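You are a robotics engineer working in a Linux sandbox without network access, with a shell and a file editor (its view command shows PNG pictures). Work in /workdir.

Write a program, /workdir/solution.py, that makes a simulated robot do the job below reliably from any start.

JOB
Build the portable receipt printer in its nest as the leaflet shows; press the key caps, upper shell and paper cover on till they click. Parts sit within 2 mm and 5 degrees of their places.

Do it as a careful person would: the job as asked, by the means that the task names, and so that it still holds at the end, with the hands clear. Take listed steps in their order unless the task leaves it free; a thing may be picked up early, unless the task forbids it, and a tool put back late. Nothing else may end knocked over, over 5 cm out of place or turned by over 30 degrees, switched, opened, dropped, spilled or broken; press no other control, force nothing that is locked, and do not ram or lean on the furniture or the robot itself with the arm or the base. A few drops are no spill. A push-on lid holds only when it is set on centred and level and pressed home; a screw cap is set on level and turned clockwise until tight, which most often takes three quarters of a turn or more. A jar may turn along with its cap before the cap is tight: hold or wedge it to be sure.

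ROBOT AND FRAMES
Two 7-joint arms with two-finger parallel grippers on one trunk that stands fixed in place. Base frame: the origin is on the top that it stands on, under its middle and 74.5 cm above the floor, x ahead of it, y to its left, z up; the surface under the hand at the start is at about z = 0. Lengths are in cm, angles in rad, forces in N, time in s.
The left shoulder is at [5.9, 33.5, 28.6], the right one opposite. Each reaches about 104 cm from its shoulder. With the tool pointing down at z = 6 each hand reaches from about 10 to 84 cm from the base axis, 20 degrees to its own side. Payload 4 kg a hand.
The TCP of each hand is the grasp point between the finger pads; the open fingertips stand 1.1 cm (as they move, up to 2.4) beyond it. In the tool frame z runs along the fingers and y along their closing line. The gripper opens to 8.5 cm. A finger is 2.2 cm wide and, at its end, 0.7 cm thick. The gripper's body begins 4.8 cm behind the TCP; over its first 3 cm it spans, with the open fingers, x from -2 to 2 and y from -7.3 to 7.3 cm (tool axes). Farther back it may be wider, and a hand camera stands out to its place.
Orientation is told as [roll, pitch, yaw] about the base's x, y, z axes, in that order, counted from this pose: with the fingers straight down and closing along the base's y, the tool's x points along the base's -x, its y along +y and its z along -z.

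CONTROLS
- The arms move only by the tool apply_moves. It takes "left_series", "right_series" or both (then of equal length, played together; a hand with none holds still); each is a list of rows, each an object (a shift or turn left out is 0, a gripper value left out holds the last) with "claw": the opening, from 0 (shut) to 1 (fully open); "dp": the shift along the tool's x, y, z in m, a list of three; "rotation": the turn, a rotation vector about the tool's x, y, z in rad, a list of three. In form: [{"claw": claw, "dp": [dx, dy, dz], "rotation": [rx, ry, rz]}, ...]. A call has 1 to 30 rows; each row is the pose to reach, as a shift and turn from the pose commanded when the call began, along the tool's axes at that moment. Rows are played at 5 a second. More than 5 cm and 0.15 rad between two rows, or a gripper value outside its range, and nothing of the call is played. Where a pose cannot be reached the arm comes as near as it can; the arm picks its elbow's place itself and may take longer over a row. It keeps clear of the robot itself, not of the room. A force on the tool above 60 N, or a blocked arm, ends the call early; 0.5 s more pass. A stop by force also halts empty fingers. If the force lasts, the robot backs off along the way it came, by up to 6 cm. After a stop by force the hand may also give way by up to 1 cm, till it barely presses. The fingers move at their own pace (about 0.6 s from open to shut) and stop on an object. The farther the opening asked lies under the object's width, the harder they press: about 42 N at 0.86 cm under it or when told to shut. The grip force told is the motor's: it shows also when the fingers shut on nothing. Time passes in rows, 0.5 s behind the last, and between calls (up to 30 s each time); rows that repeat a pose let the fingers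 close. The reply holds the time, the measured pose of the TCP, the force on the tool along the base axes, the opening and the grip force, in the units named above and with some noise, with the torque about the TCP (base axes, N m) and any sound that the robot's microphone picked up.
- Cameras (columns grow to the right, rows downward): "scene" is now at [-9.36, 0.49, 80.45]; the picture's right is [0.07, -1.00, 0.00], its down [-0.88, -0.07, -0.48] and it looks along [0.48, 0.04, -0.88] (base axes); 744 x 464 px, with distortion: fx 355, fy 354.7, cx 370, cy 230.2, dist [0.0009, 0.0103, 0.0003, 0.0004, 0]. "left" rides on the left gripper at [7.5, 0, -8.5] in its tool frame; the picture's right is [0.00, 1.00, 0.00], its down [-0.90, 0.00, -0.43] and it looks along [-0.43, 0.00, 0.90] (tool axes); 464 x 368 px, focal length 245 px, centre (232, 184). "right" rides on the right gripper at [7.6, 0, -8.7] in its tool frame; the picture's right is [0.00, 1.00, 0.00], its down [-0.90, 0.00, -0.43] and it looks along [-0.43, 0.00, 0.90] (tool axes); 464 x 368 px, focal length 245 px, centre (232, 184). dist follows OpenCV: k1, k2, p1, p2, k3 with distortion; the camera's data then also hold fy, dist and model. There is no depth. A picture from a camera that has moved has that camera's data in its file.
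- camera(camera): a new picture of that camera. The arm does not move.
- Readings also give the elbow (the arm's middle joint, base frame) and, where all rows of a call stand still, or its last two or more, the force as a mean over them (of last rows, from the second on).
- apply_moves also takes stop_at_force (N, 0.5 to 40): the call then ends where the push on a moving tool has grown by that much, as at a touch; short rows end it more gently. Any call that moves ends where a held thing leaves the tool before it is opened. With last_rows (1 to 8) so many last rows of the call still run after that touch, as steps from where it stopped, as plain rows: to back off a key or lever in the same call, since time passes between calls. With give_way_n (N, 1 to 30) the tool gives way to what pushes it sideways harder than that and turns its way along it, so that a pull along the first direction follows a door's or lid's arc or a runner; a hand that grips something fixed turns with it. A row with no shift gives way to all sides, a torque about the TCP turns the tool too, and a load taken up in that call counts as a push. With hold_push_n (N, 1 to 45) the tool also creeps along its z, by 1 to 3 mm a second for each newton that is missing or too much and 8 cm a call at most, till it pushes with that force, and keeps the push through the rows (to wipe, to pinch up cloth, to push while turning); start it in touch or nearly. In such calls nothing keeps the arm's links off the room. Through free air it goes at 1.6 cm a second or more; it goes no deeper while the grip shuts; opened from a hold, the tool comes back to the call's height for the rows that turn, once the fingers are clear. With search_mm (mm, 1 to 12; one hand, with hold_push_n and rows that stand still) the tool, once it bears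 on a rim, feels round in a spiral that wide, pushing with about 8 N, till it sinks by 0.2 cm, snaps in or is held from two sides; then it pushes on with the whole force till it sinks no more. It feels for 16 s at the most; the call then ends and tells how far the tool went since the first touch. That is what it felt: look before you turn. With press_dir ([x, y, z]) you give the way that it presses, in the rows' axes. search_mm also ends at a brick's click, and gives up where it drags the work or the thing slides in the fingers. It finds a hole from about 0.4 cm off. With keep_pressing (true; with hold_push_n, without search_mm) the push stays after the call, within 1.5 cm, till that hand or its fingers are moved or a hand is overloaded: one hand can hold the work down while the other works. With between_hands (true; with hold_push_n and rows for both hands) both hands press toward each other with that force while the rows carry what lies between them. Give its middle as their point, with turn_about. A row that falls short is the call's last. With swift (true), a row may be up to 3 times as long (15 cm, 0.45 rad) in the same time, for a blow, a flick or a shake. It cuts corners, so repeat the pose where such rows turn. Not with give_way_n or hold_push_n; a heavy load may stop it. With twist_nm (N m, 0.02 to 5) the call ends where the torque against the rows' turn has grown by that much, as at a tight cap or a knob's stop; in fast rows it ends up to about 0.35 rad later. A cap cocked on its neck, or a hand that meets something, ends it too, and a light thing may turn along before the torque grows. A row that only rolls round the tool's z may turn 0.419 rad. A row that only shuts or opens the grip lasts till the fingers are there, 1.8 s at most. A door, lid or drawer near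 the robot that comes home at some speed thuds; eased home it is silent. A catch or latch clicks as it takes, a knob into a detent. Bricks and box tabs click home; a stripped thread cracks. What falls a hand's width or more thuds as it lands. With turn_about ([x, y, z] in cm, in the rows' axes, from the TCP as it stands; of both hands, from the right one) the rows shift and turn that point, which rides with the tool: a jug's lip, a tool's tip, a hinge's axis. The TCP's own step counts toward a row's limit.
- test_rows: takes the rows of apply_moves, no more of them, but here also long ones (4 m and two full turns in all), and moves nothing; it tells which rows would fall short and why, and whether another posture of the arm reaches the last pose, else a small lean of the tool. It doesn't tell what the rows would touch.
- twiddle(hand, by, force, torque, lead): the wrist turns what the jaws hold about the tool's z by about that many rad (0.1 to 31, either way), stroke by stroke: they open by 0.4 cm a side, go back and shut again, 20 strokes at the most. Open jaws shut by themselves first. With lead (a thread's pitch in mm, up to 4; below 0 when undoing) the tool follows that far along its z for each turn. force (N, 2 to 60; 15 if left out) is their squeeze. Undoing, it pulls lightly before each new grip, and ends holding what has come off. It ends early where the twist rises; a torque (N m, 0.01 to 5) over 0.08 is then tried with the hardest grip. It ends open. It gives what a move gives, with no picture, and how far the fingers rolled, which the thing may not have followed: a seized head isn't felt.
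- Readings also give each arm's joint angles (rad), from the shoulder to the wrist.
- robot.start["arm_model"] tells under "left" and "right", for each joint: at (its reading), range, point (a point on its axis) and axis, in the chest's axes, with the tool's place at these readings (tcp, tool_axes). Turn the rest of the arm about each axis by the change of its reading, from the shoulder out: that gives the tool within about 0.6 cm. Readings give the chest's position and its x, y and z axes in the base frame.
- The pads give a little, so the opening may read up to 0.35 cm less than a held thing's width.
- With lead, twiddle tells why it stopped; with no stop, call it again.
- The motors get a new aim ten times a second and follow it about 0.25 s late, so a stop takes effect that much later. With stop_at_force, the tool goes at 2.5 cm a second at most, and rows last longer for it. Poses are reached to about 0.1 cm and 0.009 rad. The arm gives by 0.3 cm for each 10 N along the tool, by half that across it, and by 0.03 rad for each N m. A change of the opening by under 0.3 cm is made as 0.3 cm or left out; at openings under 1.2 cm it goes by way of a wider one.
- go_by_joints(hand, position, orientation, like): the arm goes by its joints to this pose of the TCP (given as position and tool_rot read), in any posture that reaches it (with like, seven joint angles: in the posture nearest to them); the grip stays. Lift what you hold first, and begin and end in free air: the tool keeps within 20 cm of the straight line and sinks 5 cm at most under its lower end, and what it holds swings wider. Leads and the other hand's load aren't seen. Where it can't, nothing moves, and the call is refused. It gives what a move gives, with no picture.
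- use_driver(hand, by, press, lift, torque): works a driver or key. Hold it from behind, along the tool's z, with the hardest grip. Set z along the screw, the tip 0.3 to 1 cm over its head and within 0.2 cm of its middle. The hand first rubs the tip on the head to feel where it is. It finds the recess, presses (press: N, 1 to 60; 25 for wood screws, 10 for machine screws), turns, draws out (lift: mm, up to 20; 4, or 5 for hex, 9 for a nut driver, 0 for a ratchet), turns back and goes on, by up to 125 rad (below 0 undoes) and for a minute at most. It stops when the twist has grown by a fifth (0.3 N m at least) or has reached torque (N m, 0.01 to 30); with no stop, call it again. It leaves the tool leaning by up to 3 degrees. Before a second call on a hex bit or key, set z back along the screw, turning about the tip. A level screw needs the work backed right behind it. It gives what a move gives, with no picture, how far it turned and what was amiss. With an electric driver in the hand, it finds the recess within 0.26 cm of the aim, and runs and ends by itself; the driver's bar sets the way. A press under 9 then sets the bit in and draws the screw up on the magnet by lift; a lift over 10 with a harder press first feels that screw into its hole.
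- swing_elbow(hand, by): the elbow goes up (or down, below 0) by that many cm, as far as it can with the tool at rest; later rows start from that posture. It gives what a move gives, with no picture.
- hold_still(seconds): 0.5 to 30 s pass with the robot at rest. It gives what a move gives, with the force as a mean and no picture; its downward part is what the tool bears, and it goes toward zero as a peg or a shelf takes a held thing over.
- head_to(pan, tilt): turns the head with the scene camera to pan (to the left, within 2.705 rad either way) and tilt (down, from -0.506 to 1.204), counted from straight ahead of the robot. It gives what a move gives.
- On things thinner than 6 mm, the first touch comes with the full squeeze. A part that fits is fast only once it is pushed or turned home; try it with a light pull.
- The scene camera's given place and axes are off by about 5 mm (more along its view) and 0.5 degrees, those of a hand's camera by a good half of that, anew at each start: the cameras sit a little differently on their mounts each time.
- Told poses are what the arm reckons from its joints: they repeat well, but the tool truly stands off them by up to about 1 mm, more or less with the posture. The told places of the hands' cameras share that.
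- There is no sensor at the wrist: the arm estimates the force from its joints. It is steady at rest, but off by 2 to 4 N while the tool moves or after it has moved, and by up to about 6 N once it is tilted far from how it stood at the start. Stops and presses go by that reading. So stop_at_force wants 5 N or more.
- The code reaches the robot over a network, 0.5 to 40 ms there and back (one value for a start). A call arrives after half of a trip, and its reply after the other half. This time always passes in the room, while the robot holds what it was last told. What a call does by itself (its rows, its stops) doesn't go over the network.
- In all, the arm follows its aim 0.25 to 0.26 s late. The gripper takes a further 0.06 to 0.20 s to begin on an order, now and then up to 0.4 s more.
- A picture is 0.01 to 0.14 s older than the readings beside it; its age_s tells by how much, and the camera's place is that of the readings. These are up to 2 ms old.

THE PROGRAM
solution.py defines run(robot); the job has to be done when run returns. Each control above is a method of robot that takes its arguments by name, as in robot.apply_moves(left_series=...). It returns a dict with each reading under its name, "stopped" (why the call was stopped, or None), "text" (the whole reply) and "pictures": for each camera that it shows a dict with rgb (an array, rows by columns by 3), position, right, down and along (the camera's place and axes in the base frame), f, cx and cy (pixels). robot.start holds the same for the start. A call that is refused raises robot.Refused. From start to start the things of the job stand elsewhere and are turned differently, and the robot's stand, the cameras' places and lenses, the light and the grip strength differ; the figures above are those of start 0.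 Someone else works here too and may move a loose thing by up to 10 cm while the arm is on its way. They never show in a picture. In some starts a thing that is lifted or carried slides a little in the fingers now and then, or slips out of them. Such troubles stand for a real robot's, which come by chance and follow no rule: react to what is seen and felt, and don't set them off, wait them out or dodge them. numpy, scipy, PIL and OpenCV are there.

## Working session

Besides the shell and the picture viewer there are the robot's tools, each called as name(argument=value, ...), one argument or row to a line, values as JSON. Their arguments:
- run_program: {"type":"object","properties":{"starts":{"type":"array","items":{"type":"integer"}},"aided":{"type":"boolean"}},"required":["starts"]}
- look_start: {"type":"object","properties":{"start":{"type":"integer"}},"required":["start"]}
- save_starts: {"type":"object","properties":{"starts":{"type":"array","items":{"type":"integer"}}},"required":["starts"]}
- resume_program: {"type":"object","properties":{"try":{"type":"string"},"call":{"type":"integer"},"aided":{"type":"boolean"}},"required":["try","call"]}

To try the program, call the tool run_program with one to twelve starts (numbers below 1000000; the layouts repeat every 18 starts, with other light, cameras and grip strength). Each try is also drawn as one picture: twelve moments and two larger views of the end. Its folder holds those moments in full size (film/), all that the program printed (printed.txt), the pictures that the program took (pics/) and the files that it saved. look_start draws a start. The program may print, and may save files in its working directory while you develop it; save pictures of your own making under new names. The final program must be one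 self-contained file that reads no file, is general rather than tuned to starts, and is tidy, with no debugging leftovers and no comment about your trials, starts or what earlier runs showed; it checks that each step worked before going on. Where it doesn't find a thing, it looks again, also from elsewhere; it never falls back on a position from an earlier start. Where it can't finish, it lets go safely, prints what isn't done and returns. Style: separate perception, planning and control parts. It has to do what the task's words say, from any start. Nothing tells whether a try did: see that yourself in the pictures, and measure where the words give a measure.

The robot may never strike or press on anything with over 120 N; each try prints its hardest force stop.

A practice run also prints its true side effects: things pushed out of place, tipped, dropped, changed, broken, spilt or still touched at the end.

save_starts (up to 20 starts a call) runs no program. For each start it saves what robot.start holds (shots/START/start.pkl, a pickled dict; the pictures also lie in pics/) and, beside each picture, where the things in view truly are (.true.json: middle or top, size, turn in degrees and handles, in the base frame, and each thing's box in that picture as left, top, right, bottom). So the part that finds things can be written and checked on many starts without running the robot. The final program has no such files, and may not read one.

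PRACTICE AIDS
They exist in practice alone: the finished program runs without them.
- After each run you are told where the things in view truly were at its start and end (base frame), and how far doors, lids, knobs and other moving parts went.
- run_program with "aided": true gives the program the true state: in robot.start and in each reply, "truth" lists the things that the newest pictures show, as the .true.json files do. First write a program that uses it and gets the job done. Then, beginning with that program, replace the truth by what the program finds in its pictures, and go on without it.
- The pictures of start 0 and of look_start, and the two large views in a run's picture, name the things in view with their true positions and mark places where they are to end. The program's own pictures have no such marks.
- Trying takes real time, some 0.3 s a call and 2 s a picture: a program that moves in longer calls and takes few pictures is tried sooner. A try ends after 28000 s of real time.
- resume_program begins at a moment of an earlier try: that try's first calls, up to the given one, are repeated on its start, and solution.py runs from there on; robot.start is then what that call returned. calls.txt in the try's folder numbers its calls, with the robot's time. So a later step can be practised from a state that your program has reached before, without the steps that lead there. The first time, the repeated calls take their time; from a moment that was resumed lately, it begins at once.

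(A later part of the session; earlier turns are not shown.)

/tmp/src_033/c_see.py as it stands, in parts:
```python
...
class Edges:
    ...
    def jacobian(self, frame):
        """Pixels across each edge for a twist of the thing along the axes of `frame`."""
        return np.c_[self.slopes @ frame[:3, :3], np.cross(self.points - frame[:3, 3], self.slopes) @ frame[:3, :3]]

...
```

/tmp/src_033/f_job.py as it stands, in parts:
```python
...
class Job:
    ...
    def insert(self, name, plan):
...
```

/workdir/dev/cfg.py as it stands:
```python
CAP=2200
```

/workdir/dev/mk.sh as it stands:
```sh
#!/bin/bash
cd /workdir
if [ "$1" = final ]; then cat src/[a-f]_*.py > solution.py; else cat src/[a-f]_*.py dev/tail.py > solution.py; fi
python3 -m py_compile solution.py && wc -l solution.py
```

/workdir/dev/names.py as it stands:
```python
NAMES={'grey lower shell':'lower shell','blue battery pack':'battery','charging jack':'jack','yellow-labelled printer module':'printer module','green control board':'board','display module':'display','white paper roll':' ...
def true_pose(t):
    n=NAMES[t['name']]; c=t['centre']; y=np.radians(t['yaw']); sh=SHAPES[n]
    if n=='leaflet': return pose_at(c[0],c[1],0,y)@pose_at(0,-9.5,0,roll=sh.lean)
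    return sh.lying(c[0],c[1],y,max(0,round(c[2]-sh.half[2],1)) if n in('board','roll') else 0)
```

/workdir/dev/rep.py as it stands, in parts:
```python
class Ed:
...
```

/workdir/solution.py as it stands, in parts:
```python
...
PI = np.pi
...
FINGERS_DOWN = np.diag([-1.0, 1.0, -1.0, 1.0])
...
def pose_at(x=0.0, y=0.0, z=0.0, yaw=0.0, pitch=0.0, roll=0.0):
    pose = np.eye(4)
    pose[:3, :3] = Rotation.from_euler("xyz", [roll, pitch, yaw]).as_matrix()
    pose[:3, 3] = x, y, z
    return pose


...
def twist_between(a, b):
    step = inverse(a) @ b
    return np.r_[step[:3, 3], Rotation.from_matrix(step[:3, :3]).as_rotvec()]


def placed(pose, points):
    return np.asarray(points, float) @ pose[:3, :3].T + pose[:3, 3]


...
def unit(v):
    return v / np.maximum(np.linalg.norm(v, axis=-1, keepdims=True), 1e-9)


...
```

```bash
cd /workdir && cat dev/rep.py && python3 - <<'EOF'
import sys
sys.path.insert(0,'dev')
from rep import Ed
e=Ed('d_plan.py')
e('''CRUISE = 6.6            # the fingers and what they hold travel at least this high
LEANS = (-0.7, 0.8)     # how far the hand can lean at the bench, with its camera down and up
DRAWN_IN = (21.5, 12.5)                 # the distance and height at which the hand gets through narrow places
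STANCES = ((32, 13), (25, 10.5), (40, 24))      # those of an idle hand
POLAR_SCALE = np.array([40.0, 1.0, 1.0, 12.0, 30.0, 30.0])      # how far the hand moves with each part of a polar pose
''','''CRUISE = 6.6                                    # the fingers and what they hold travel at least this high
LEANS = (-0.7, 0.8)                             # how far the hand can lean at the bench, with its camera down and up
DRAWN_IN = (21.5, 12.5)                         # the distance and height at which the hand gets through narrow places
STANCES = ((32, 13), (25, 10.5), (40, 24))      # the distances and heights at which an idle hand may wait
POLAR_SCALE = np.array([40, 1, 1, 12, 30, 30])  # how far the hand moves with each part of a polar pose
''')
e('''        for yaw, offset in product(np.arange(12) * PI / 6, (0.0, -6.0, 4.0, -10.0)):
            tool = pose_at(*point[:2], height, yaw) @ FINGERS_DOWN @ pose_at(x=offset)
            limb = self.limbs[side]
''','''        for yaw, aside in product(np.arange(12) * PI / 6, (0.0, -6.0, 4.0, -10.0)):
            tool = pose_at(*point[:2], height, yaw) @ FINGERS_DOWN @ pose_at(x=aside)
''')
e('''        """Tool poses from which the hand's camera sees a point of the bench, with their costs; best near `winding`."""
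        found = []
''','''        """Tool poses from which the hand's camera sees a point of the bench, with their costs; best near `winding`."""
        limb, found = self.limbs[side], []
''')
e('0.25 * abs(offset) +','0.25 * abs(aside) +')
c=Ed('c_see.py')
c('''        offset = placed(pose, shape.middle) - eye
        which = np.flatnonzero(np.linalg.norm(np.cross(unit(rays), offset), axis=1)''','''        sight = placed(pose, shape.middle) - eye
        which = np.flatnonzero(np.linalg.norm(np.cross(unit(rays), sight), axis=1)''')
c('''            offset, found = edges.peaks()
            if not spell:
                offset = offset + edges.jacobian(pose) @ twist_between(pose, own)
''','''            peaks, found = edges.peaks()
            if not spell:
                peaks = peaks + edges.jacobian(pose) @ twist_between(pose, own)
''')
c('offsets.append(offset[found])','offsets.append(peaks[found])')
c('nest[:3, :2] @ offset for offset in pixel_grid','nest[:3, :2] @ shift for shift in pixel_grid')
j=Ed('f_job.py')
j('''        except Trouble as trouble:
            print(f"Stopped: {trouble}.''','''        except Exception as trouble:        # whatever it is, the hands have to let go
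            print(f"Stopped: {trouble}.''')
EOF
diff -r /tmp/src_033 src; bash dev/mk.sh final; python3 -m pyflakes solution.py 2>&1 | head; grep -n "print(\|open(\|pickle\|truth\|import " solution.py; awk '{ if (length($0) > 135) print FILENAME": "FNR": "length($0) }' solution.py
```

```text
class Ed:
    def __init__(s,p): s.p='/workdir/src/'+p; s.s=open(s.p).read()
    def __call__(s,a,b):
        assert s.s.count(a)==1,(s.s.count(a),a)
        s.s=s.s.replace(a,b); open(s.p,'w').write(s.s); return s
    def between(s,a,b,new):
        i=s.s.index(a); j=s.s.index(b,i) if b else len(s.s); s.s=s.s[:i]+new+s.s[j:]; open(s.p,'w').write(s.s); return s
diff -r /tmp/src_033/c_see.py src/c_see.py
182,183c182,183
<         offset = placed(pose, shape.middle) - eye
<         which = np.flatnonzero(np.linalg.norm(np.cross(unit(rays), offset), axis=1) < np.linalg.norm(shape.half) + 0.1)
---
>         sight = placed(pose, shape.middle) - eye
>         which = np.flatnonzero(np.linalg.norm(np.cross(unit(rays), sight), axis=1) < np.linalg.norm(shape.half) + 0.1)
559c559
<             offset, found = edges.peaks()
---
>             peaks, found = edges.peaks()
561c561
<                 offset = offset + edges.jacobian(pose) @ twist_between(pose, own)
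---
>                 peaks = peaks + edges.jacobian(pose) @ twist_between(pose, own)
563c563
<             offsets.append(offset[found])
---
>             offsets.append(peaks[found])
595c595
<     shifts = np.array([nest[:3, :2] @ offset for offset in pixel_grid((-15, -4), (15.1, 4.1), 0.5).reshape(-1, 2)])
---
>     shifts = np.array([nest[:3, :2] @ shift for shift in pixel_grid((-15, -4), (15.1, 4.1), 0.5).reshape(-1, 2)])
diff -r /tmp/src_033/d_plan.py src/d_plan.py
6,10c6,10
< CRUISE = 6.6            # the fingers and what they hold travel at least this high
< LEANS = (-0.7, 0.8)     # how far the hand can lean at the bench, with its camera down and up
< DRAWN_IN = (21.5, 12.5)                 # the distance and height at which the hand gets through narrow places
< STANCES = ((32, 13), (25, 10.5), (40, 24))      # those of an idle hand
< POLAR_SCALE = np.array([40.0, 1.0, 1.0, 12.0, 30.0, 30.0])      # how far the hand moves with each part of a polar pose
---
> CRUISE = 6.6                                    # the fingers and what they hold travel at least this high
> LEANS = (-0.7, 0.8)                             # how far the hand can lean at the bench, with its camera down and up
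> DRAWN_IN = (21.5, 12.5)                         # the distance and height at which the hand gets through narrow places
> STANCES = ((32, 13), (25, 10.5), (40, 24))      # the distances and heights at which an idle hand may wait
> POLAR_SCALE = np.array([40, 1, 1, 12, 30, 30])  # how far the hand moves with each part of a polar pose
404,407c404,406
<         found = []
<         for yaw, offset in product(np.arange(12) * PI / 6, (0.0, -6.0, 4.0, -10.0)):
<             tool = pose_at(*point[:2], height, yaw) @ FINGERS_DOWN @ pose_at(x=offset)
<             limb = self.limbs[side]
---
>         limb, found = self.limbs[side], []
>         for yaw, aside in product(np.arange(12) * PI / 6, (0.0, -6.0, 4.0, -10.0)):
>             tool = pose_at(*point[:2], height, yaw) @ FINGERS_DOWN @ pose_at(x=aside)
410c409
<                     + 0.25 * abs(offset) + abs(limb.polar(tool)[3] - winding))
---
>                     + 0.25 * abs(aside) + abs(limb.polar(tool)[3] - winding))
diff -r /tmp/src_033/f_job.py src/f_job.py
609c609
<         except Trouble as trouble:
---
>         except Exception as trouble:        # whatever it is, the hands have to let go
2247 solution.py
python3.13: No module named pyflakes
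6:from collections import namedtuple
7:from itertools import chain, islice, product
8:from operator import itemgetter
10:import cv2
11:import numpy as np
12:from scipy.spatial.distance import cdist
13:from scipy.spatial.transform import Rotation
2234:            print(f"The hands are not clear: {trouble}.")
2242:            print(f"Stopped: {trouble}. Not mounted: {', '.join(STEPS[len(self.seated):])}.")
solution.py: 639: 136
solution.py: 1081: 139
solution.py: 1766: 138
solution.py: 1807: 136
solution.py: 1856: 136
```

run_program(
  starts=[300,301,302,303,304,305,306,307,308,309,310,311],
)

```text
start 300: the program ran to its end; ended at 646 s after 368 calls; force stops 0; side effects: none; picture: runs/034_start300/film.png
truly, at the start (base frame, cm): grey lower shell middle [29.0, 33.4, 1.4], turned 0.0 degrees; blue battery pack middle [13.4, 8.6, 1.0], turned 111.0 degrees; charging jack middle [53.5, 33.0, 0.6], turned 65.0 degrees; yellow-labelled printer module middle [41.7, 25.6, 1.6], turned -18.0 degrees; green control board middle [41.6, 10.1, 1.9], turned -58.0 degrees; display module middle [32.4, 8.7, 0.6], turned 3.0 degrees; white paper roll middle [48.7, 6.2, 1.5], turned 128.0 degrees; green key cap middle [14.9, 1.8, 0.6], turned 132.0 degrees; red key cap middle [43.1, -10.2, 0.6], turned -2.0 degrees; orange upper shell middle [30.1, -14.6, 1.3], turned -90.0 degrees; smoked paper cover middle [43.8, -28.1, 0.6], turned -1.0 degrees; leaflet middle [62.9, -0.6, 13.3], turned -88.0 degrees; roll cradle middle [31.8, -26.0, 0.6], turned -90.0 degrees; yellow parts bin middle [65.8, 53.0, 3.8], turned -90.0 degrees
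truly, at the end (base frame, cm): grey lower shell middle [31.8, 1.0, 2.2], turned -90.0 degrees; yellow-labelled printer module middle [36.1, 1.0, 2.7], turned 90.0 degrees; green control board middle [29.8, 0.9, 3.6], turned -90.0 degrees; display module middle [30.9, 0.9, 3.9], turned -90.0 degrees; white paper roll middle [36.8, 0.9, 2.9], turned 90.0 degrees; green key cap middle [28.3, 3.1, 4.2], turned 172.0 degrees; red key cap middle [28.3, -1.3, 4.2], turned -102.0 degrees; orange upper shell middle [31.8, 1.0, 3.9], turned -90.0 degrees; smoked paper cover middle [36.5, 1.0, 5.2], turned 90.0 degrees; roll cradle middle [31.8, -26.0, 0.6], turned -90.0 degrees; board rest middle [41.6, 10.1, 0.7], turned -58.0 degrees; black parts bin middle [65.8, -49.0, 3.8], turned -90.0 degrees; yellow parts bin middle [65.8, 53.0, 3.8], turned -90.0 degrees; leaflet middle [62.9, -0.6, 13.3], turned -88.0 degrees

start 301: the program ran to its end; ended at 479 s after 277 calls; force stops 0; side effects: none; picture: runs/034_start301/film.png
truly, at the start (base frame, cm): grey lower shell middle [28.6, 20.1, 1.4], turned -115.0 degrees; blue battery pack middle [9.9, 17.9, 1.0], turned 65.0 degrees; charging jack middle [46.9, 4.1, 0.6], turned 100.0 degrees; yellow-labelled printer module middle [53.6, 35.2, 1.6], turned 168.0 degrees; green control board middle [46.2, 21.8, 1.9], turned -93.0 degrees; display module middle [47.8, -27.0, 0.6], turned 173.0 degrees; white paper roll middle [38.4, -35.1, 1.5], turned 171.0 degrees; green key cap middle [41.1, 8.0, 0.6], turned 108.0 degrees; red key cap middle [14.4, -6.8, 0.6], turned -140.0 degrees; orange upper shell middle [31.2, -10.6, 1.3], turned 88.0 degrees; smoked paper cover middle [12.5, 1.1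, 0.6], turned 4.0 degrees; roll cradle middle [31.8, -26.0, 0.6], turned -90.0 degrees; leaflet middle [61.3, 1.9, 13.3], turned -91.0 degrees; black parts bin middle [65.8, -49.0, 3.8], turned -90.0 degrees
truly, at the end (base frame, cm): grey lower shell middle [31.8, 1.1, 2.2], turned -90.0 degrees; charging jack middle [25.8, 1.0, 1.6], turned -180.0 degrees; yellow-labelled printer module middle [36.0, 1.0, 2.7], turned 90.0 degrees; green control board middle [29.8, 1.0, 3.6], turned -90.0 degrees; display module middle [30.8, 1.0, 3.9], turned -90.0 degrees; white paper roll middle [36.7, 1.1, 2.9], turned -90.0 degrees; green key cap middle [28.2, 3.2, 4.2], turned 151.0 degrees; red key cap middle [28.3, -1.2, 4.2], turned 151.0 degrees; orange upper shell middle [31.8, 1.1, 3.9], turned -90.0 degrees; smoked paper cover middle [36.5, 1.1, 5.2], turned -90.0 degrees; roll cradle middle [31.8, -26.0, 0.6], turned -90.0 degrees; yellow parts bin middle [65.8, 53.0, 3.8], turned -90.0 degrees; board rest middle [46.2, 21.8, 0.7], turned -93.0 degrees; black parts bin middle [65.8, -49.0, 3.8], turned -90.0 degrees; leaflet middle [61.3, 1.9, 13.3], turned -91.0 degrees

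start 302: the program ran to its end; ended at 447 s after 273 calls; force stops 0; side effects: none; picture: runs/034_start302/film.png
truly, at the start (base frame, cm): grey lower shell middle [23.7, 15.5, 1.4], turned -96.0 degrees; blue battery pack middle [33.1, 40.0, 1.0], turned 87.0 degrees; charging jack middle [25.9, 24.0, 0.6], turned 132.0 degrees; yellow-labelled printer module middle [46.3, 28.0, 1.6], turned 171.0 degrees; green control board middle [44.3, 10.4, 1.9], turned -83.0 degrees; display module middle [39.7, -21.6, 0.6], turned -116.0 degrees; white paper roll middle [34.8, 0.6, 2.3], turned 16.0 degrees; green key cap middle [24.8, -15.3, 0.6], turned 152.0 degrees; red key cap middle [46.7, 0.5, 0.6], turned -43.0 degrees; orange upper shell middle [39.7, -9.6, 1.3], turned -88.0 degrees; smoked paper cover middle [18.7, -29.9, 0.6], turned -118.0 degrees; leaflet middle [61.8, -2.4, 13.3], turned -93.0 degrees; roll cradle middle [31.8, -26.0, 0.6], turned -90.0 degrees; yellow parts bin middle [65.8, 53.0, 3.8], turned -90.0 degrees
truly, at the end (base frame, cm): grey lower shell middle [31.8, 1.0, 2.2], turned -90.0 degrees; yellow-labelled printer module middle [36.1, 1.0, 2.7], turned 90.0 degrees; green control board middle [29.7, 0.9, 3.6], turned -90.0 degrees; display module middle [30.8, 0.9, 3.9], turned -90.0 degrees; white paper roll middle [36.8, 0.9, 2.9], turned 90.0 degrees; green key cap middle [28.2, 3.1, 4.2], turned -166.0 degrees; red key cap middle [28.2, -1.3, 4.2], turned 1.0 degrees; orange upper shell middle [31.8, 1.0, 3.9], turned -90.0 degrees; smoked paper cover middle [36.5, 1.0, 5.2], turned -90.0 degrees; board rest middle [44.3, 10.4, 0.7], turned -83.0 degrees; yellow parts bin middle [65.8, 53.0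, 3.8], turned -90.0 degrees; leaflet middle [61.8, -2.4, 13.3], turned -93.0 degrees

start 303: the program ran to its end; ended at 453 s after 253 calls; force stops 0; side effects: none; picture: runs/034_start303/film.png
truly, at the start (base frame, cm): grey lower shell middle [21.2, 14.3, 1.4], turned -85.0 degrees; blue battery pack middle [34.9, 16.2, 1.0], turned 137.0 degrees; charging jack middle [21.5, 24.6, 0.6], turned -168.0 degrees; yellow-labelled printer module middle [36.8, 25.9, 1.6], turned -148.0 degrees; green control board middle [47.5, 15.3, 1.9], turned -82.0 degrees; display module middle [47.7, 7.2, 0.6], turned 179.0 degrees; white paper roll middle [17.5, 2.2, 1.5], turned -26.0 degrees; red key cap middle [15.0, -16.8, 0.6], turned -3.0 degrees; orange upper shell middle [41.7, -10.4, 1.3], turned 96.0 degrees; smoked paper cover middle [46.8, -22.7, 0.6], turned 177.0 degrees; board rest middle [47.5, 15.3, 0.7], turned -82.0 degrees; roll cradle middle [31.8, -26.0, 0.6], turned -90.0 degrees; leaflet middle [63.5, 7.7, 13.3], turned -90.0 degrees; yellow parts bin middle [65.8, 53.0, 3.8], turned -90.0 degrees
truly, at the end (base frame, cm): grey lower shell middle [31.8, 1.0, 2.2], turned -90.0 degrees; yellow-labelled printer module middle [36.1, 1.0, 2.7], turned 90.0 degrees; green control board middle [29.7, 1.0, 3.6], turned -90.0 degrees; display module middle [30.8, 1.0, 3.9], turned 90.0 degrees; white paper roll middle [36.7, 0.9, 2.9], turned -90.0 degrees; green key cap middle [28.2, 3.2, 4.2], turned 119.0 degrees; red key cap middle [28.2, -1.2, 4.2], turned 108.0 degrees; orange upper shell middle [31.8, 1.0, 3.9], turned -90.0 degrees; smoked paper cover middle [36.4, 1.0, 5.2], turned -90.0 degrees; board rest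 middle [47.5, 15.3, 0.7], turned -82.0 degrees; leaflet middle [63.5, 7.7, 13.3], turned -90.0 degrees; yellow parts bin middle [65.8, 53.0, 3.8], turned -90.0 degrees

start 304: the program ran to its end; ended at 481 s after 291 calls; force stops 0; side effects: none; picture: runs/034_start304/film.png
truly, at the start (base frame, cm): grey lower shell middle [17.9, 4.6, 1.4], turned 5.0 degrees; blue battery pack middle [38.7, 3.3, 1.0], turned -113.0 degrees; charging jack middle [25.6, 13.5, 0.6], turned -122.0 degrees; yellow-labelled printer module middle [13.0, 22.3, 1.6], turned 115.0 degrees; green control board middle [38.8, 15.4, 1.9], turned -78.0 degrees; display module middle [15.8, -13.8, 0.6], turned -96.0 degrees; white paper roll middle [18.5, -10.5, 1.5], turned -88.0 degrees; green key cap middle [41.7, -34.8, 0.6], turned 127.0 degrees; red key cap middle [28.0, -17.0, 0.6], turned 92.0 degrees; orange upper shell middle [40.7, -23.2, 1.3], turned -177.0 degrees; smoked paper cover middle [25.7, -25.4, 0.6], turned 45.0 degrees; leaflet middle [62.1, -10.2, 13.3], turned -91.0 degrees; roll cradle middle [31.8, -36.0, 0.6], turned -90.0 degrees; black parts bin middle [65.8, -59.0, 3.8], turned -90.0 degrees
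truly, at the end (base frame, cm): grey lower shell middle [31.8, -9.0, 2.2], turned -90.0 degrees; yellow-labelled printer module middle [36.0, -9.0, 2.7], turned 90.0 degrees; green control board middle [29.7, -9.1, 3.6], turned -90.0 degrees; display module middle [30.8, -9.1, 3.9], turned -90.0 degrees; white paper roll middle [36.7, -9.0, 2.9], turned -90.0 degrees; green key cap middle [28.2, -6.9, 4.2], turned 173.0 degrees; red key cap middle [28.2, -11.3, 4.2], turned 93.0 degrees; orange upper shell middle [31.8, -9.0, 3.9], turned -90.0 degrees; smoked paper cover middle [36.4, -9.0, 5.2], turned 90.0 degrees; board rest middle [38.8, 15.4, 0.7], turned -78.0 degrees; yellow parts bin middle [65.8, 43.0, 3.8], turned -90.0 degrees

start 305: the program ran to its end; ended at 802 s after 465 calls; force stops 0; side effects: none; picture: runs/034_start305/film.png
truly, at the start (base frame, cm): grey lower shell middle [27.2, 24.6, 1.4], turned -87.0 degrees; blue battery pack middle [24.3, 40.6, 1.0], turned -83.0 degrees; charging jack middle [46.1, 10.9, 0.6], turned 137.0 degrees; yellow-labelled printer module middle [12.8, 2.7, 1.6], turned 180.0 degrees; green control board middle [43.9, 25.2, 1.9], turned -95.0 degrees; display module middle [41.0, -34.4, 0.6], turned 5.0 degrees; white paper roll middle [27.2, -30.4, 1.5], turned 102.0 degrees; green key cap middle [25.8, -21.4, 0.6], turned 60.0 degrees; red key cap middle [43.8, 4.8, 0.6], turned 116.0 degrees; orange upper shell middle [23.4, -6.8, 1.3], turned 93.0 degrees; smoked paper cover middle [43.9, -21.0, 0.6], turned 25.0 degrees; board rest middle [43.9, 25.2, 0.7], turned -95.0 degrees; roll cradle middle [31.8, -21.0, 0.6], turned -90.0 degrees; leaflet middle [62.7, 6.0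, 13.3], turned -90.0 degrees
truly, at the end (base frame, cm): grey lower shell middle [31.8, 6.0, 2.2], turned -90.0 degrees; yellow-labelled printer module middle [36.2, 6.0, 2.7], turned 90.0 degrees; green control board middle [29.8, 6.0, 3.6], turned -90.0 degrees; display module middle [30.9, 6.0, 3.9], turned 90.0 degrees; white paper roll middle [36.9, 6.0, 2.9], turned 90.0 degrees; green key cap middle [28.2, 8.1, 4.2], turned 82.0 degrees; red key cap middle [28.3, 3.7, 4.2], turned -176.0 degrees; orange upper shell middle [31.8, 6.0, 3.9], turned -90.0 degrees; smoked paper cover middle [36.5, 6.0, 5.2], turned 90.0 degrees; board rest middle [43.8, 25.2, 0.7], turned -95.0 degrees; yellow parts bin middle [65.8, 58.0, 3.8], turned -90.0 degrees; leaflet middle [62.7, 6.0, 13.3], turned -90.0 degrees

start 306: the program ran to its end; ended at 518 s after 284 calls; force stops 0; side effects: none; picture: runs/034_start306/film.png
truly, at the start (base frame, cm): grey lower shell middle [30.9, 16.0, 1.4], turned -65.0 degrees; blue battery pack middle [10.6, 23.9, 1.0], turned 155.0 degrees; charging jack middle [14.1, 1.2, 0.6], turned -116.0 degrees; yellow-labelled printer module middle [51.9, 28.5, 1.6], turned 73.0 degrees; green control board middle [46.1, 14.9, 1.9], turned -98.0 degrees; display module middle [27.8, -29.5, 0.6], turned 12.0 degrees; white paper roll middle [18.1, -21.0, 1.5], turned 102.0 degrees; green key cap middle [11.4, -26.7, 0.6], turned -148.0 degrees; red key cap middle [32.5, -5.9, 0.6], turned 136.0 degrees; orange upper shell middle [38.1, -13.3, 1.3], turned -89.0 degrees; smoked paper cover middle [25.2, -10.3, 0.6], turned 109.0 degrees; board rest middle [46.1, 14.9, 0.7], turned -98.0 degrees; leaflet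 middle [61.7, -0.3, 13.3], turned -90.0 degrees; roll cradle middle [25.3, -21.8, 0.6], turned -84.0 degrees; black parts bin middle [65.8, -49.0, 3.8], turned -90.0 degrees
truly, at the end (base frame, cm): grey lower shell middle [31.8, 1.0, 2.2], turned -90.0 degrees; yellow-labelled printer module middle [36.1, 0.9, 2.7], turned 90.0 degrees; green control board middle [29.8, 1.0, 3.6], turned -90.0 degrees; display module middle [30.9, 1.0, 3.9], turned 90.0 degrees; white paper roll middle [36.8, 0.9, 3.0], turned 90.0 degrees; green key cap middle [28.3, 3.2, 4.2], turned -101.0 degrees; red key cap middle [28.3, -1.2, 4.2], turned 137.0 degrees; orange upper shell middle [31.8, 1.0, 3.9], turned -90.0 degrees; smoked paper cover middle [36.5, 1.0, 5.2], turned 90.0 degrees; board rest middle [46.1, 14.9, 0.7], turned -98.0 degrees; yellow parts bin middle [65.8, 53.0, 3.8], turned -90.0 degrees

start 307: the program ran to its end; ended at 495 s after 290 calls; force stops 0; side effects: none; picture: runs/034_start307/film.png
truly, at the start (base frame, cm): grey lower shell middle [26.1, 28.8, 1.4], turned 129.0 degrees; blue battery pack middle [26.1, 48.3, 1.0], turned 12.0 degrees; charging jack middle [19.1, 7.5, 0.6], turned -90.0 degrees; yellow-labelled printer module middle [53.4, 38.2, 1.6], turned 156.0 degrees; green control board middle [43.4, 20.9, 1.9], turned -80.0 degrees; display module middle [44.0, 10.8, 0.6], turned -108.0 degrees; white paper roll middle [29.6, -24.7, 1.5], turned -10.0 degrees; green key cap middle [18.6, 17.1, 0.6], turned 8.0 degrees; red key cap middle [24.4, -12.0, 0.6], turned 125.0 degrees; orange upper shell middle [39.9, -2.9, 1.3], turned -83.0 degrees; smoked paper cover middle [19.5, 0.3, 0.6], turned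 -113.0 degrees; roll cradle middle [31.8, -16.0, 0.6], turned -90.0 degrees; leaflet middle [62.9, 10.0, 13.3], turned -91.0 degrees
truly, at the end (base frame, cm): grey lower shell middle [31.8, 11.0, 2.2], turned -90.0 degrees; blue battery pack middle [29.7, 11.0, 2.0], turned -90.0 degrees; charging jack middle [25.7, 11.0, 1.6], turned 180.0 degrees; yellow-labelled printer module middle [36.0, 11.1, 2.7], turned 90.0 degrees; green control board middle [29.8, 11.1, 3.6], turned -90.0 degrees; display module middle [30.9, 11.1, 3.9], turned -90.0 degrees; white paper roll middle [36.7, 11.0, 2.9], turned 90.0 degrees; green key cap middle [28.3, 13.3, 4.2], turned -81.0 degrees; red key cap middle [28.3, 8.9, 4.2], turned -124.0 degrees; orange upper shell middle [31.8, 11.0, 3.9], turned -90.0 degrees; smoked paper cover middle [36.5, 11.0, 5.2], turned -90.0 degrees; roll cradle middle [31.8, -16.0, 0.6], turned -90.0 degrees; black parts bin middle [65.8, -39.0, 3.8], turned -90.0 degrees

start 308: the program ran to its end; ended at 740 s after 420 calls; force stops 0; side effects: none; picture: runs/034_start308/film.png
truly, at the start (base frame, cm): grey lower shell middle [44.2, 36.2, 1.4], turned -15.0 degrees; blue battery pack middle [12.5, 18.7, 1.0], turned 5.0 degrees; charging jack middle [15.5, 12.4, 0.6], turned -73.0 degrees; yellow-labelled printer module middle [28.1, 33.6, 1.6], turned 91.0 degrees; green control board middle [34.0, 11.7, 1.9], turned -83.0 degrees; display module middle [20.1, 0.4, 0.6], turned 116.0 degrees; white paper roll middle [39.9, -30.3, 1.5], turned 120.0 degrees; green key cap middle [40.1, -5.9, 0.6], turned -46.0 degrees; red key cap middle [60.8, -27.9, 0.6], turned 135.0 degrees; orange upper shell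 middle [36.9, -14.0, 1.3], turned -95.0 degrees; smoked paper cover middle [5.8, -20.9, 0.6], turned -143.0 degrees; roll cradle middle [31.8, -26.0, 0.6], turned -90.0 degrees; leaflet middle [63.4, 1.6, 13.3], turned -91.0 degrees; black parts bin middle [65.8, -49.0, 3.8], turned -90.0 degrees
truly, at the end (base frame, cm): grey lower shell middle [31.8, 1.1, 2.2], turned -90.0 degrees; yellow-labelled printer module middle [36.0, 1.1, 2.7], turned 90.0 degrees; green control board middle [29.7, 1.0, 3.6], turned -90.0 degrees; display module middle [30.8, 1.0, 3.9], turned 90.0 degrees; white paper roll middle [36.7, 1.1, 2.9], turned 90.0 degrees; green key cap middle [28.2, 3.2, 4.2], turned -47.0 degrees; red key cap middle [28.2, -1.2, 4.2], turned -180.0 degrees; orange upper shell middle [31.8, 1.1, 3.9], turned -90.0 degrees; smoked paper cover middle [36.5, 1.1, 5.2], turned -90.0 degrees; board rest middle [34.0, 11.7, 0.7], turned -83.0 degrees; yellow parts bin middle [65.8, 53.0, 3.8], turned -90.0 degrees; leaflet middle [63.4, 1.6, 13.3], turned -91.0 degrees

start 309: the program ran to its end; ended at 645 s after 367 calls; force stops 0; side effects: none; picture: runs/034_start309/film.png
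truly, at the start (base frame, cm): grey lower shell middle [22.8, 10.5, 1.4], turned 101.0 degrees; blue battery pack middle [16.3, 26.3, 1.0], turned 115.0 degrees; charging jack middle [21.6, 34.4, 0.6], turned -82.0 degrees; yellow-labelled printer module middle [41.8, 33.3, 1.6], turned 149.0 degrees; green control board middle [38.3, 10.5, 1.9], turned -93.0 degrees; display module middle [39.3, -8.3, 0.6], turned 163.0 degrees; white paper roll middle [17.8, -37.3, 1.5], turned 78.0 degrees; green key cap middle [0.0, -13.3, 0.6], turned 83.0 degrees; red key cap middle [17.3, -9.1, 0.6], turned 48.0 degrees; orange upper shell middle [26.6, -17.3, 1.3], turned -86.0 degrees; smoked paper cover middle [42.7, -32.8, 0.6], turned 63.0 degrees; leaflet middle [57.4, 2.8, 13.3], turned -91.0 degrees; roll cradle middle [26.8, -31.0, 0.6], turned -90.0 degrees; black parts bin middle [60.8, -54.0, 3.8], turned -90.0 degrees
truly, at the end (base frame, cm): grey lower shell middle [26.8, -4.0, 2.2], turned -90.0 degrees; yellow-labelled printer module middle [31.1, -4.0, 2.7], turned 90.0 degrees; green control board middle [24.8, -4.1, 3.6], turned -90.0 degrees; display module middle [25.9, -4.1, 3.9], turned 90.0 degrees; white paper roll middle [31.8, -4.0, 2.9], turned 90.0 degrees; green key cap middle [23.3, -1.9, 4.2], turned 103.0 degrees; red key cap middle [23.3, -6.3, 4.2], turned -84.0 degrees; orange upper shell middle [26.8, -4.0, 3.9], turned -90.0 degrees; smoked paper cover middle [31.5, -4.0, 5.2], turned 90.0 degrees; roll cradle middle [26.8, -31.0, 0.6], turned -90.0 degrees; yellow parts bin middle [60.8, 48.0, 3.8], turned -90.0 degrees; black parts bin middle [60.8, -54.0, 3.8], turned -90.0 degrees; board rest middle [38.3, 10.5, 0.7], turned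 -93.0 degrees

start 310: the program ran to its end; ended at 487 s after 276 calls; force stops 0; side effects: none; picture: runs/034_start310/film.png
truly, at the start (base frame, cm): grey lower shell middle [26.4, 20.1, 1.4], turned 81.0 degrees; blue battery pack middle [36.2, 39.9, 1.0], turned -57.0 degrees; charging jack middle [15.3, 31.6, 0.6], turned -72.0 degrees; yellow-labelled printer module middle [43.0, 24.5, 1.6], turned 153.0 degrees; green control board middle [40.9, 12.7, 1.9], turned -86.0 degrees; display module middle [44.4, -2.9, 0.6], turned 90.0 degrees; white paper roll middle [13.8, -22.0, 1.5], turned 32.0 degrees; green key cap middle [18.7, -4.7, 0.6], turned -89.0 degrees; red key cap middle [22.6, -25.1, 0.6], turned -24.0 degrees; orange upper shell middle [37.9, -12.1, 1.3], turned -98.0 degrees; smoked paper cover middle [47.2, -34.8, 0.6], turned -122.0 degrees; leaflet middle [62.7, 3.4, 13.3], turned -92.0 degrees; roll cradle middle [31.8, -26.0, 0.6], turned -90.0 degrees; black parts bin middle [65.8, -49.0, 3.8], turned -90.0 degrees
truly, at the end (base frame, cm): grey lower shell middle [31.8, 1.0, 2.2], turned -90.0 degrees; yellow-labelled printer module middle [36.0, 1.1, 2.7], turned 90.0 degrees; green control board middle [29.7, 1.0, 3.6], turned -90.0 degrees; display module middle [30.8, 1.0, 3.9], turned 90.0 degrees; white paper roll middle [36.7, 1.1, 2.9], turned 90.0 degrees; green key cap middle [28.2, 3.2, 4.2], turned -67.0 degrees; red key cap middle [28.2, -1.2, 4.2], turned -92.0 degrees; orange upper shell middle [31.8, 1.0, 3.9], turned -90.0 degrees; smoked paper cover middle [36.4, 1.0, 5.2], turned -90.0 degrees; roll cradle middle [31.8, -26.0, 0.6], turned -90.0 degrees; board rest middle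 [40.9, 12.7, 0.7], turned -86.0 degrees; black parts bin middle [65.8, -49.0, 3.8], turned -90.0 degrees; yellow parts bin middle [65.8, 53.0, 3.8], turned -90.0 degrees; leaflet middle [62.7, 3.4, 13.3], turned -92.0 degrees

start 311: the program ran to its end; ended at 883 s after 467 calls; force stops 0; side effects: mp upper is still touched; picture: runs/034_start311/film.png
truly, at the start (base frame, cm): grey lower shell middle [32.4, 14.3, 1.4], turned -50.0 degrees; blue battery pack middle [15.0, -7.6, 1.0], turned 10.0 degrees; charging jack middle [11.0, 1.4, 0.6], turned -175.0 degrees; yellow-labelled printer module middle [-7.2, -11.6, 1.6], turned -177.0 degrees; green control board middle [-0.4, 19.4, 1.9], turned 94.0 degrees; display module middle [15.2, 35.4, 0.6], turned 75.0 degrees; white paper roll middle [9.3, 63.1, 1.5], turned -134.0 degrees; green key cap middle [-1.2, 30.8, 0.6], turned 56.0 degrees; red key cap middle [3.8, 60.2, 0.6], turned -27.0 degrees; orange upper shell middle [34.7, 43.8, 1.3], turned -124.0 degrees; smoked paper cover middle [24.8, 62.2, 0.6], turned -7.0 degrees
truly, at the end (base frame, cm): grey lower shell middle [13.2, 23.9, 2.2], turned 90.0 degrees; yellow-labelled printer module middle [9.0, 23.9, 2.7], turned -90.0 degrees; display module middle [14.2, 24.0, 3.9], turned 90.0 degrees; white paper roll middle [8.4, 23.7, 3.0], turned 90.0 degrees; green key cap middle [16.8, 21.7, 4.3], turned -57.0 degrees; red key cap middle [16.8, 26.1, 4.3], turned 80.0 degrees; orange upper shell middle [13.2, 23.9, 3.9], turned 90.0 degrees; smoked paper cover middle [8.5, 23.9, 5.2], turned -90.0 degrees; roll cradle middle [13.2, 51.0, 0.6], turned 90.0 degrees; black parts bin middle [-20.8, 74.0,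 3.8], turned 90.0 degrees
```

```bash
cd /workdir && cp solution.py /tmp/final_034.py && for d in runs/034_*; do echo "$d: $(cat $d/printed.txt | head -3 | cut -c1-200)"; done; ls runs/034_start300; for d in runs/034_*; do echo $d $(grep -o -i "snap\|thud\|crack" $d/calls.txt | sort | uniq -c | tr '\n' ' '); done; tail -5 runs/034_start300/calls.txt | cut -c1-250
```

```text
runs/034_start300: 
runs/034_start301: 
runs/034_start302: 
runs/034_start303: 
runs/034_start304: 
runs/034_start305: 
runs/034_start306: 
runs/034_start307: 
runs/034_start308: 
runs/034_start309: 
runs/034_start310: 
runs/034_start311: 
calls.txt
film
film.png
pics
printed.txt
solution.py
runs/034_start300
runs/034_start301
runs/034_start302
runs/034_start303
runs/034_start304
runs/034_start305
runs/034_start306
runs/034_start307
runs/034_start308
runs/034_start309
runs/034_start310
runs/034_start311
364 639.5 s apply_moves
365 642.0 s apply_moves
366 642.1 s camera
367 643.4 s test_rows
368 646.0 s apply_moves
```

View /workdir/runs/034_start305/film.png

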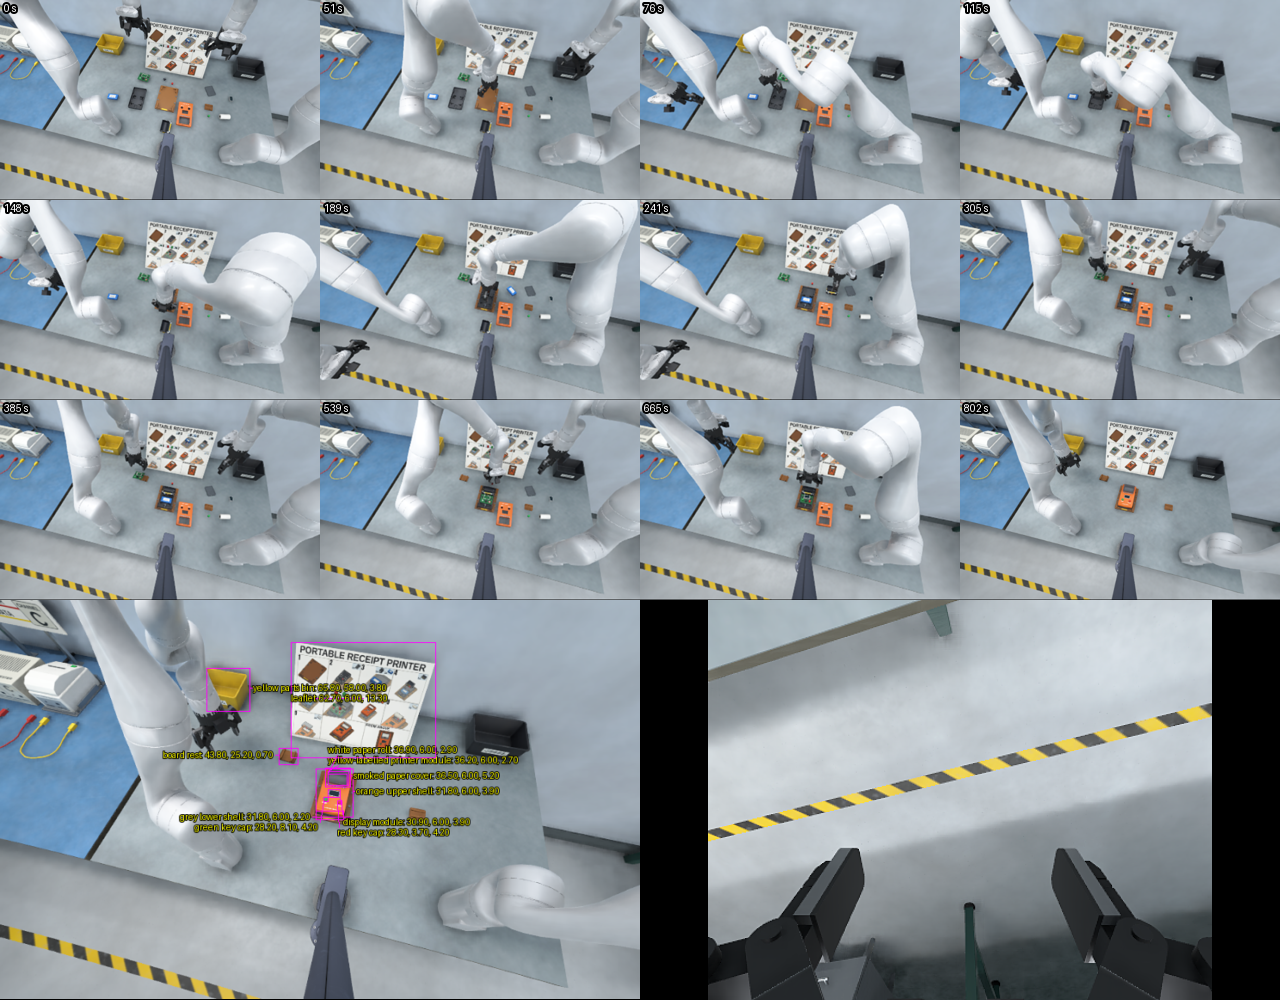

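```bash
cd /workdir && cat dev/tail.py | head -150; bash dev/mk.sh
```

```text
# ------------------------------------------------------------------------ dev harness
import pickle, os, time, traceback
np.set_printoptions(precision=2, suppress=True, linewidth=200)
exec(open('/workdir/dev/names.py').read())
CFG = {}
exec(open('/workdir/dev/cfg.py').read(), CFG)
LOG = open('log.txt', 'w')
def log(*a):
    print(*a, file=LOG, flush=True)
class Spy:
    def __init__(s, r):
        s.r = r; s.start = r.start; s.Refused = r.Refused; s.n = CFG.get('CALL', 0); s.truth = {}; s.pics = 0; s.last = dict(r.start); s.note(r.start)
    def note(s, rep):
        for t in rep.get('truth') or []:
            s.truth[NAMES.get(t['name'], t['name'])] = t
    def __getattr__(s, k):
        def call(**kw):
            s.n += 1
            if s.last.get('clock', 0) > CFG.get('CAP', 1100): log('TROUBLE clock cap'); raise SystemExit
            try: rep = getattr(s.r, k)(**kw)
            except s.r.Refused as e: log('  [%d] REFUSED' % s.n, k, str(e)[:300]); raise
            s.note(rep); s.last.update({a: b for a, b in rep.items() if a != 'pictures'})
            if k in ('apply_moves', 'swing_elbow', 'go_by_joints'):
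                side = kw.get('hand') or ('left' if 'left_series' in kw else 'right'); rows = kw.get(side + '_series', ())
                extra = [l for l in rep['text'].splitlines() if not l.startswith(('left_', 'right_', 'clock', 'chest', 'head', 'stopped in')) and 'joints allow a turn' not in l]
                j = rep[side + '_joint angles']
                log('  [%d] %.1f %s %s %s' % (s.n, rep['clock'], side[0], 'n%d' % len(rows) if rows else k, ' '.join('%s=%s' % (a[:5], b) for a, b in kw.items() if 'series' not in a and rows)), rep[side + '_position'], 'yaw %.2f' % rep[side + '_tool_rot'][2], 'F', rep[side + '_wrist_force'], 'o', rep[side + '_opening'], 'j %.1f %.1f %.1f %.1f' % (j[0], j[1], j[2], j[6]), (rep['stopped'] or '').split('; the commanded')[0].replace('the force on the tool changed by as much as was asked', 'FORCE'), ' | '.join(extra)[:400])
            elif k == 'test_rows':
                if 'every row' not in rep['text']: log('  [%d] test' % s.n, rep['text'][:200].replace('\n', ' '))
            elif k == 'camera':
                s.pic = rep['pictures'][kw['camera']]; s.seen = rep.get('truth'); log('  [%d] picture %s #%d' % (s.n, kw['camera'], len(VIEWS))); s.pics += 1
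            else: log('  [%d]' % s.n, k, kw)
            return rep
        return call
VIEWS = []
def shape_name(shape): return [n for n in SHAPES if SHAPES[n] is shape][0]
def vs_truth(n, pose):
    t = JOB.spy.truth.get(n); sh = SHAPES[n]
    if not t: return ''
    return 'vs truth %s %.1f%s' % (placed(pose, sh.middle) - t['centre'], np.degrees(wrapped((heading(pose) - np.radians(t['yaw'])) * sh.fold) / max(sh.fold, 1)), ' tilt %d' % t['tilt'] if t.get('tilt') and n != 'roll' else '')
_fit = fit; DEPTH = [0]
def fit(view, shape, guess, *a, **k):
    f = _fit(view, shape, guess, *a, **k)
    if DEPTH[0] or not hasattr(view, 'rec'): return f
    n = shape_name(shape); d = twist_between(guess, f.pose)
    log('      fit %s q%.2f n%d' % (n, f.quality, f.count), d[:3], np.degrees(d[3:]).round(1), vs_truth(n, f.pose), '| guess', vs_truth(n, guess)[9:])
    view.rec['fits'].append((n, guess, f.pose, f.quality, [(shape_name(s), p) for s, p in (a[0] if a else ())], a[1:]))
    return f
_best_fit = best_fit
def best_fit(view, shape, *a, **k):
    DEPTH[0] += 1
    try: f = _best_fit(view, shape, *a, **k)
    finally: DEPTH[0] -= 1
    n = shape_name(shape); log('      best %s q%.2f n%d' % (n, f.quality, f.count), f.pose[:3, 3], vs_truth(n, f.pose) if f.count else '')
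    return f
_any = any_pose
def any_pose(views, shape, point, reach, top, others):
    DEPTH[0] += 1; t = time.process_time()
    try: f = _any(views, shape, point, reach, top, others)
    finally: DEPTH[0] -= 1
    n = shape_name(shape); log('      ANY %s q%.2f n%d tilt %.0f z %.2f %.0fs' % (n, f.quality, f.count, np.degrees(np.arccos(np.clip(f.pose[2, 2], -1, 1))), f.pose[2, 3], time.process_time() - t), vs_truth(n, f.pose))
    views[-1].rec['any'] = (n, [[r is v.rec for r in VIEWS].index(True) for v in views], point, reach, top, [(shape_name(s), p) for s, p in others], f.pose, f.quality, JOB.spy.truth.get(n))
    return f
_calibrate = calibrate
def calibrate(views, shape, *a):
    r = _calibrate(views, shape, *a); log('      calibrated on', shape_name(shape), r[0][:3], np.degrees(r[0][3:]), 'q%.2f' % r[1].quality, r[1].pose[:3, 3], '%.1f' % np.degrees(heading(r[1].pose))); return r
_look = Arm.look
def look(arm, *a, **k):
    v = _look(arm, *a, **k)
    v.rec = dict(pic=JOB.spy.pic, side=arm.side, tool=arm.tool, opening=arm.opening, mount=arm.mount, load=arm.load and (arm.load[0], arm.load[1], tuple(arm.load[2])), things=dict(JOB.things), seated=list(JOB.seated), truth=JOB.spy.seen, fits=[], call=JOB.spy.n, step=getattr(JOB, 'step', None))
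    VIEWS.append(v.rec); return v
Arm.look = look
def show(x):
    if isinstance(x, Plan): return '%s cost %.1f grip %s open %.1f tilt %.2f final %s' % (x.side, x.cost, np.round(x.grip[:5], 2), x.opening, np.arccos(min(1, -x.pick[2, 2])), x.final)
    return x if isinstance(x, str) else x.side if isinstance(x, Arm) else str(x) if isinstance(x, np.ndarray) and x.shape == (3,) else ''
def traced(cls, name):
    f = getattr(cls, name)
    def g(self, *a, **k):
        log('%s %s' % (name, ' '.join(map(show, a))))
        try: return f(self, *a, **k)
        except Trouble as t:
            if not hasattr(t, 'told'): t.told = 1; log('   TROUBLE in', name, t)
            raise
    setattr(cls, name, g)
for _c, _ns in ((Job, 'next_part approach take insert set_down free_hands press_home drag_clear'), (Lookout, 'calibrate find view_of look_round examine'), (Mover, 'park withdraw')):
    for _n in _ns.split(): traced(_c, _n)
_ro = Lookout.read_overview
def read_overview(self, *a):
    t = time.process_time(); old = set(self.things); _ro(self, *a); log('overview %.0fs' % (time.process_time() - t))
    for n in SEARCH_ORDER:
        if n not in old: log('     ', n, self.things[n][:2, 3] if n in self.things else 'MISSING', vs_truth(n, self.things[n]) if n in self.things else '', len(self.leads.get(n, ())))
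Lookout.read_overview = read_overview
_li = Job.lower_into
def lower_into(self, arm, put, *a):
    r = _li(self, arm, put, *a); d = twist_between(put, arm.tool); log('      lowered', r, d[:3], np.degrees(d[3:]).round(1)); return r
Job.lower_into = lower_into
_cf = Lookout.confirm
def confirm(self, arm, name, turn):
    r = _cf(self, arm, name, turn); st = SHAPES[name].seat; d = twist_between(self.things[st.host] @ st.pose, self.things[name] @ inverse(turn)); log('      confirmed', name, r, d[:3], np.degrees(d[3:]).round(1)); return r
Lookout.confirm = confirm
_ih = Lookout.in_hand
def in_hand(self, arm):
    r = _ih(self, arm)
    if r is not arm.load: log('      SLID', (r.pose - arm.load.pose)[:3, 3])
    return r
Lookout.in_hand = in_hand
_mount = Job.mount
def mount(self, name):
    if name in self.seated: return
    self.step = name; L = self.lookout
    pickle.dump(dict(things=self.things, seated=self.seated, mounts={s: a.mount for s, a in self.arms.items()}, busy=self.busy_side, start={k: self.spy.start[k] for k in ('arm_model', 'chest axes', 'chest position')}, sure=L.sure, leads=L.leads, bare=L.bench.bare, supports=L.bench.supports, overview={k: v for k, v in L.overview.__dict__.items() if k not in ('known_slopes', 'rgb')}), open('state_%d.pkl' % self.spy.n, 'wb'))
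    log('==== %s at call %d' % (name, self.spy.n))
    if name == CFG.get('STOP'): raise SystemExit
    return _mount(self, name)
Job.mount = mount
if CFG.get('RESUME'):
    ST = pickle.load(open(CFG['RESUME'], 'rb'))
    def survey(self):
        self.things.update(ST['things']); self.seated += ST['seated']; JOB.busy_side = ST['busy']; self.sure |= ST['sure']; self.leads = ST['leads']; self.bench.bare = ST["bare"]; self.bench.supports = ST["supports"]
        self.overview = View.__new__(View); self.overview.__dict__.update(ST['overview'])
        for s, a in JOB.arms.items(): a.mount = ST['mounts'][s]
    Lookout.survey = survey
if CFG.get('PATCH'): exec(open(CFG['PATCH']).read())
def run(robot):
    global JOB
    spy = Spy(robot)
    if CFG.get('RESUME'):
        now = spy.start if 'left_position' in spy.start else robot.hold_still(seconds=0.5)
        spy.start = dict(now, **ST['start']); spy.start['pictures'] = pickle.load(open('/workdir/shots/1/start.pkl', 'rb'))['pictures']
    JOB = Job(spy); JOB.spy = spy
    try: JOB.run()
    except SystemExit: pass
    except Exception: traceback.print_exc(); log(traceback.format_exc())
    finally:
        pickle.dump(VIEWS, open('views.pkl', 'wb')); log('END seated', len(JOB.seated), 'clock', spy.last.get('clock'), 'pics', spy.pics, 'cpu %.0f' % time.process_time())
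2384 solution.py
```

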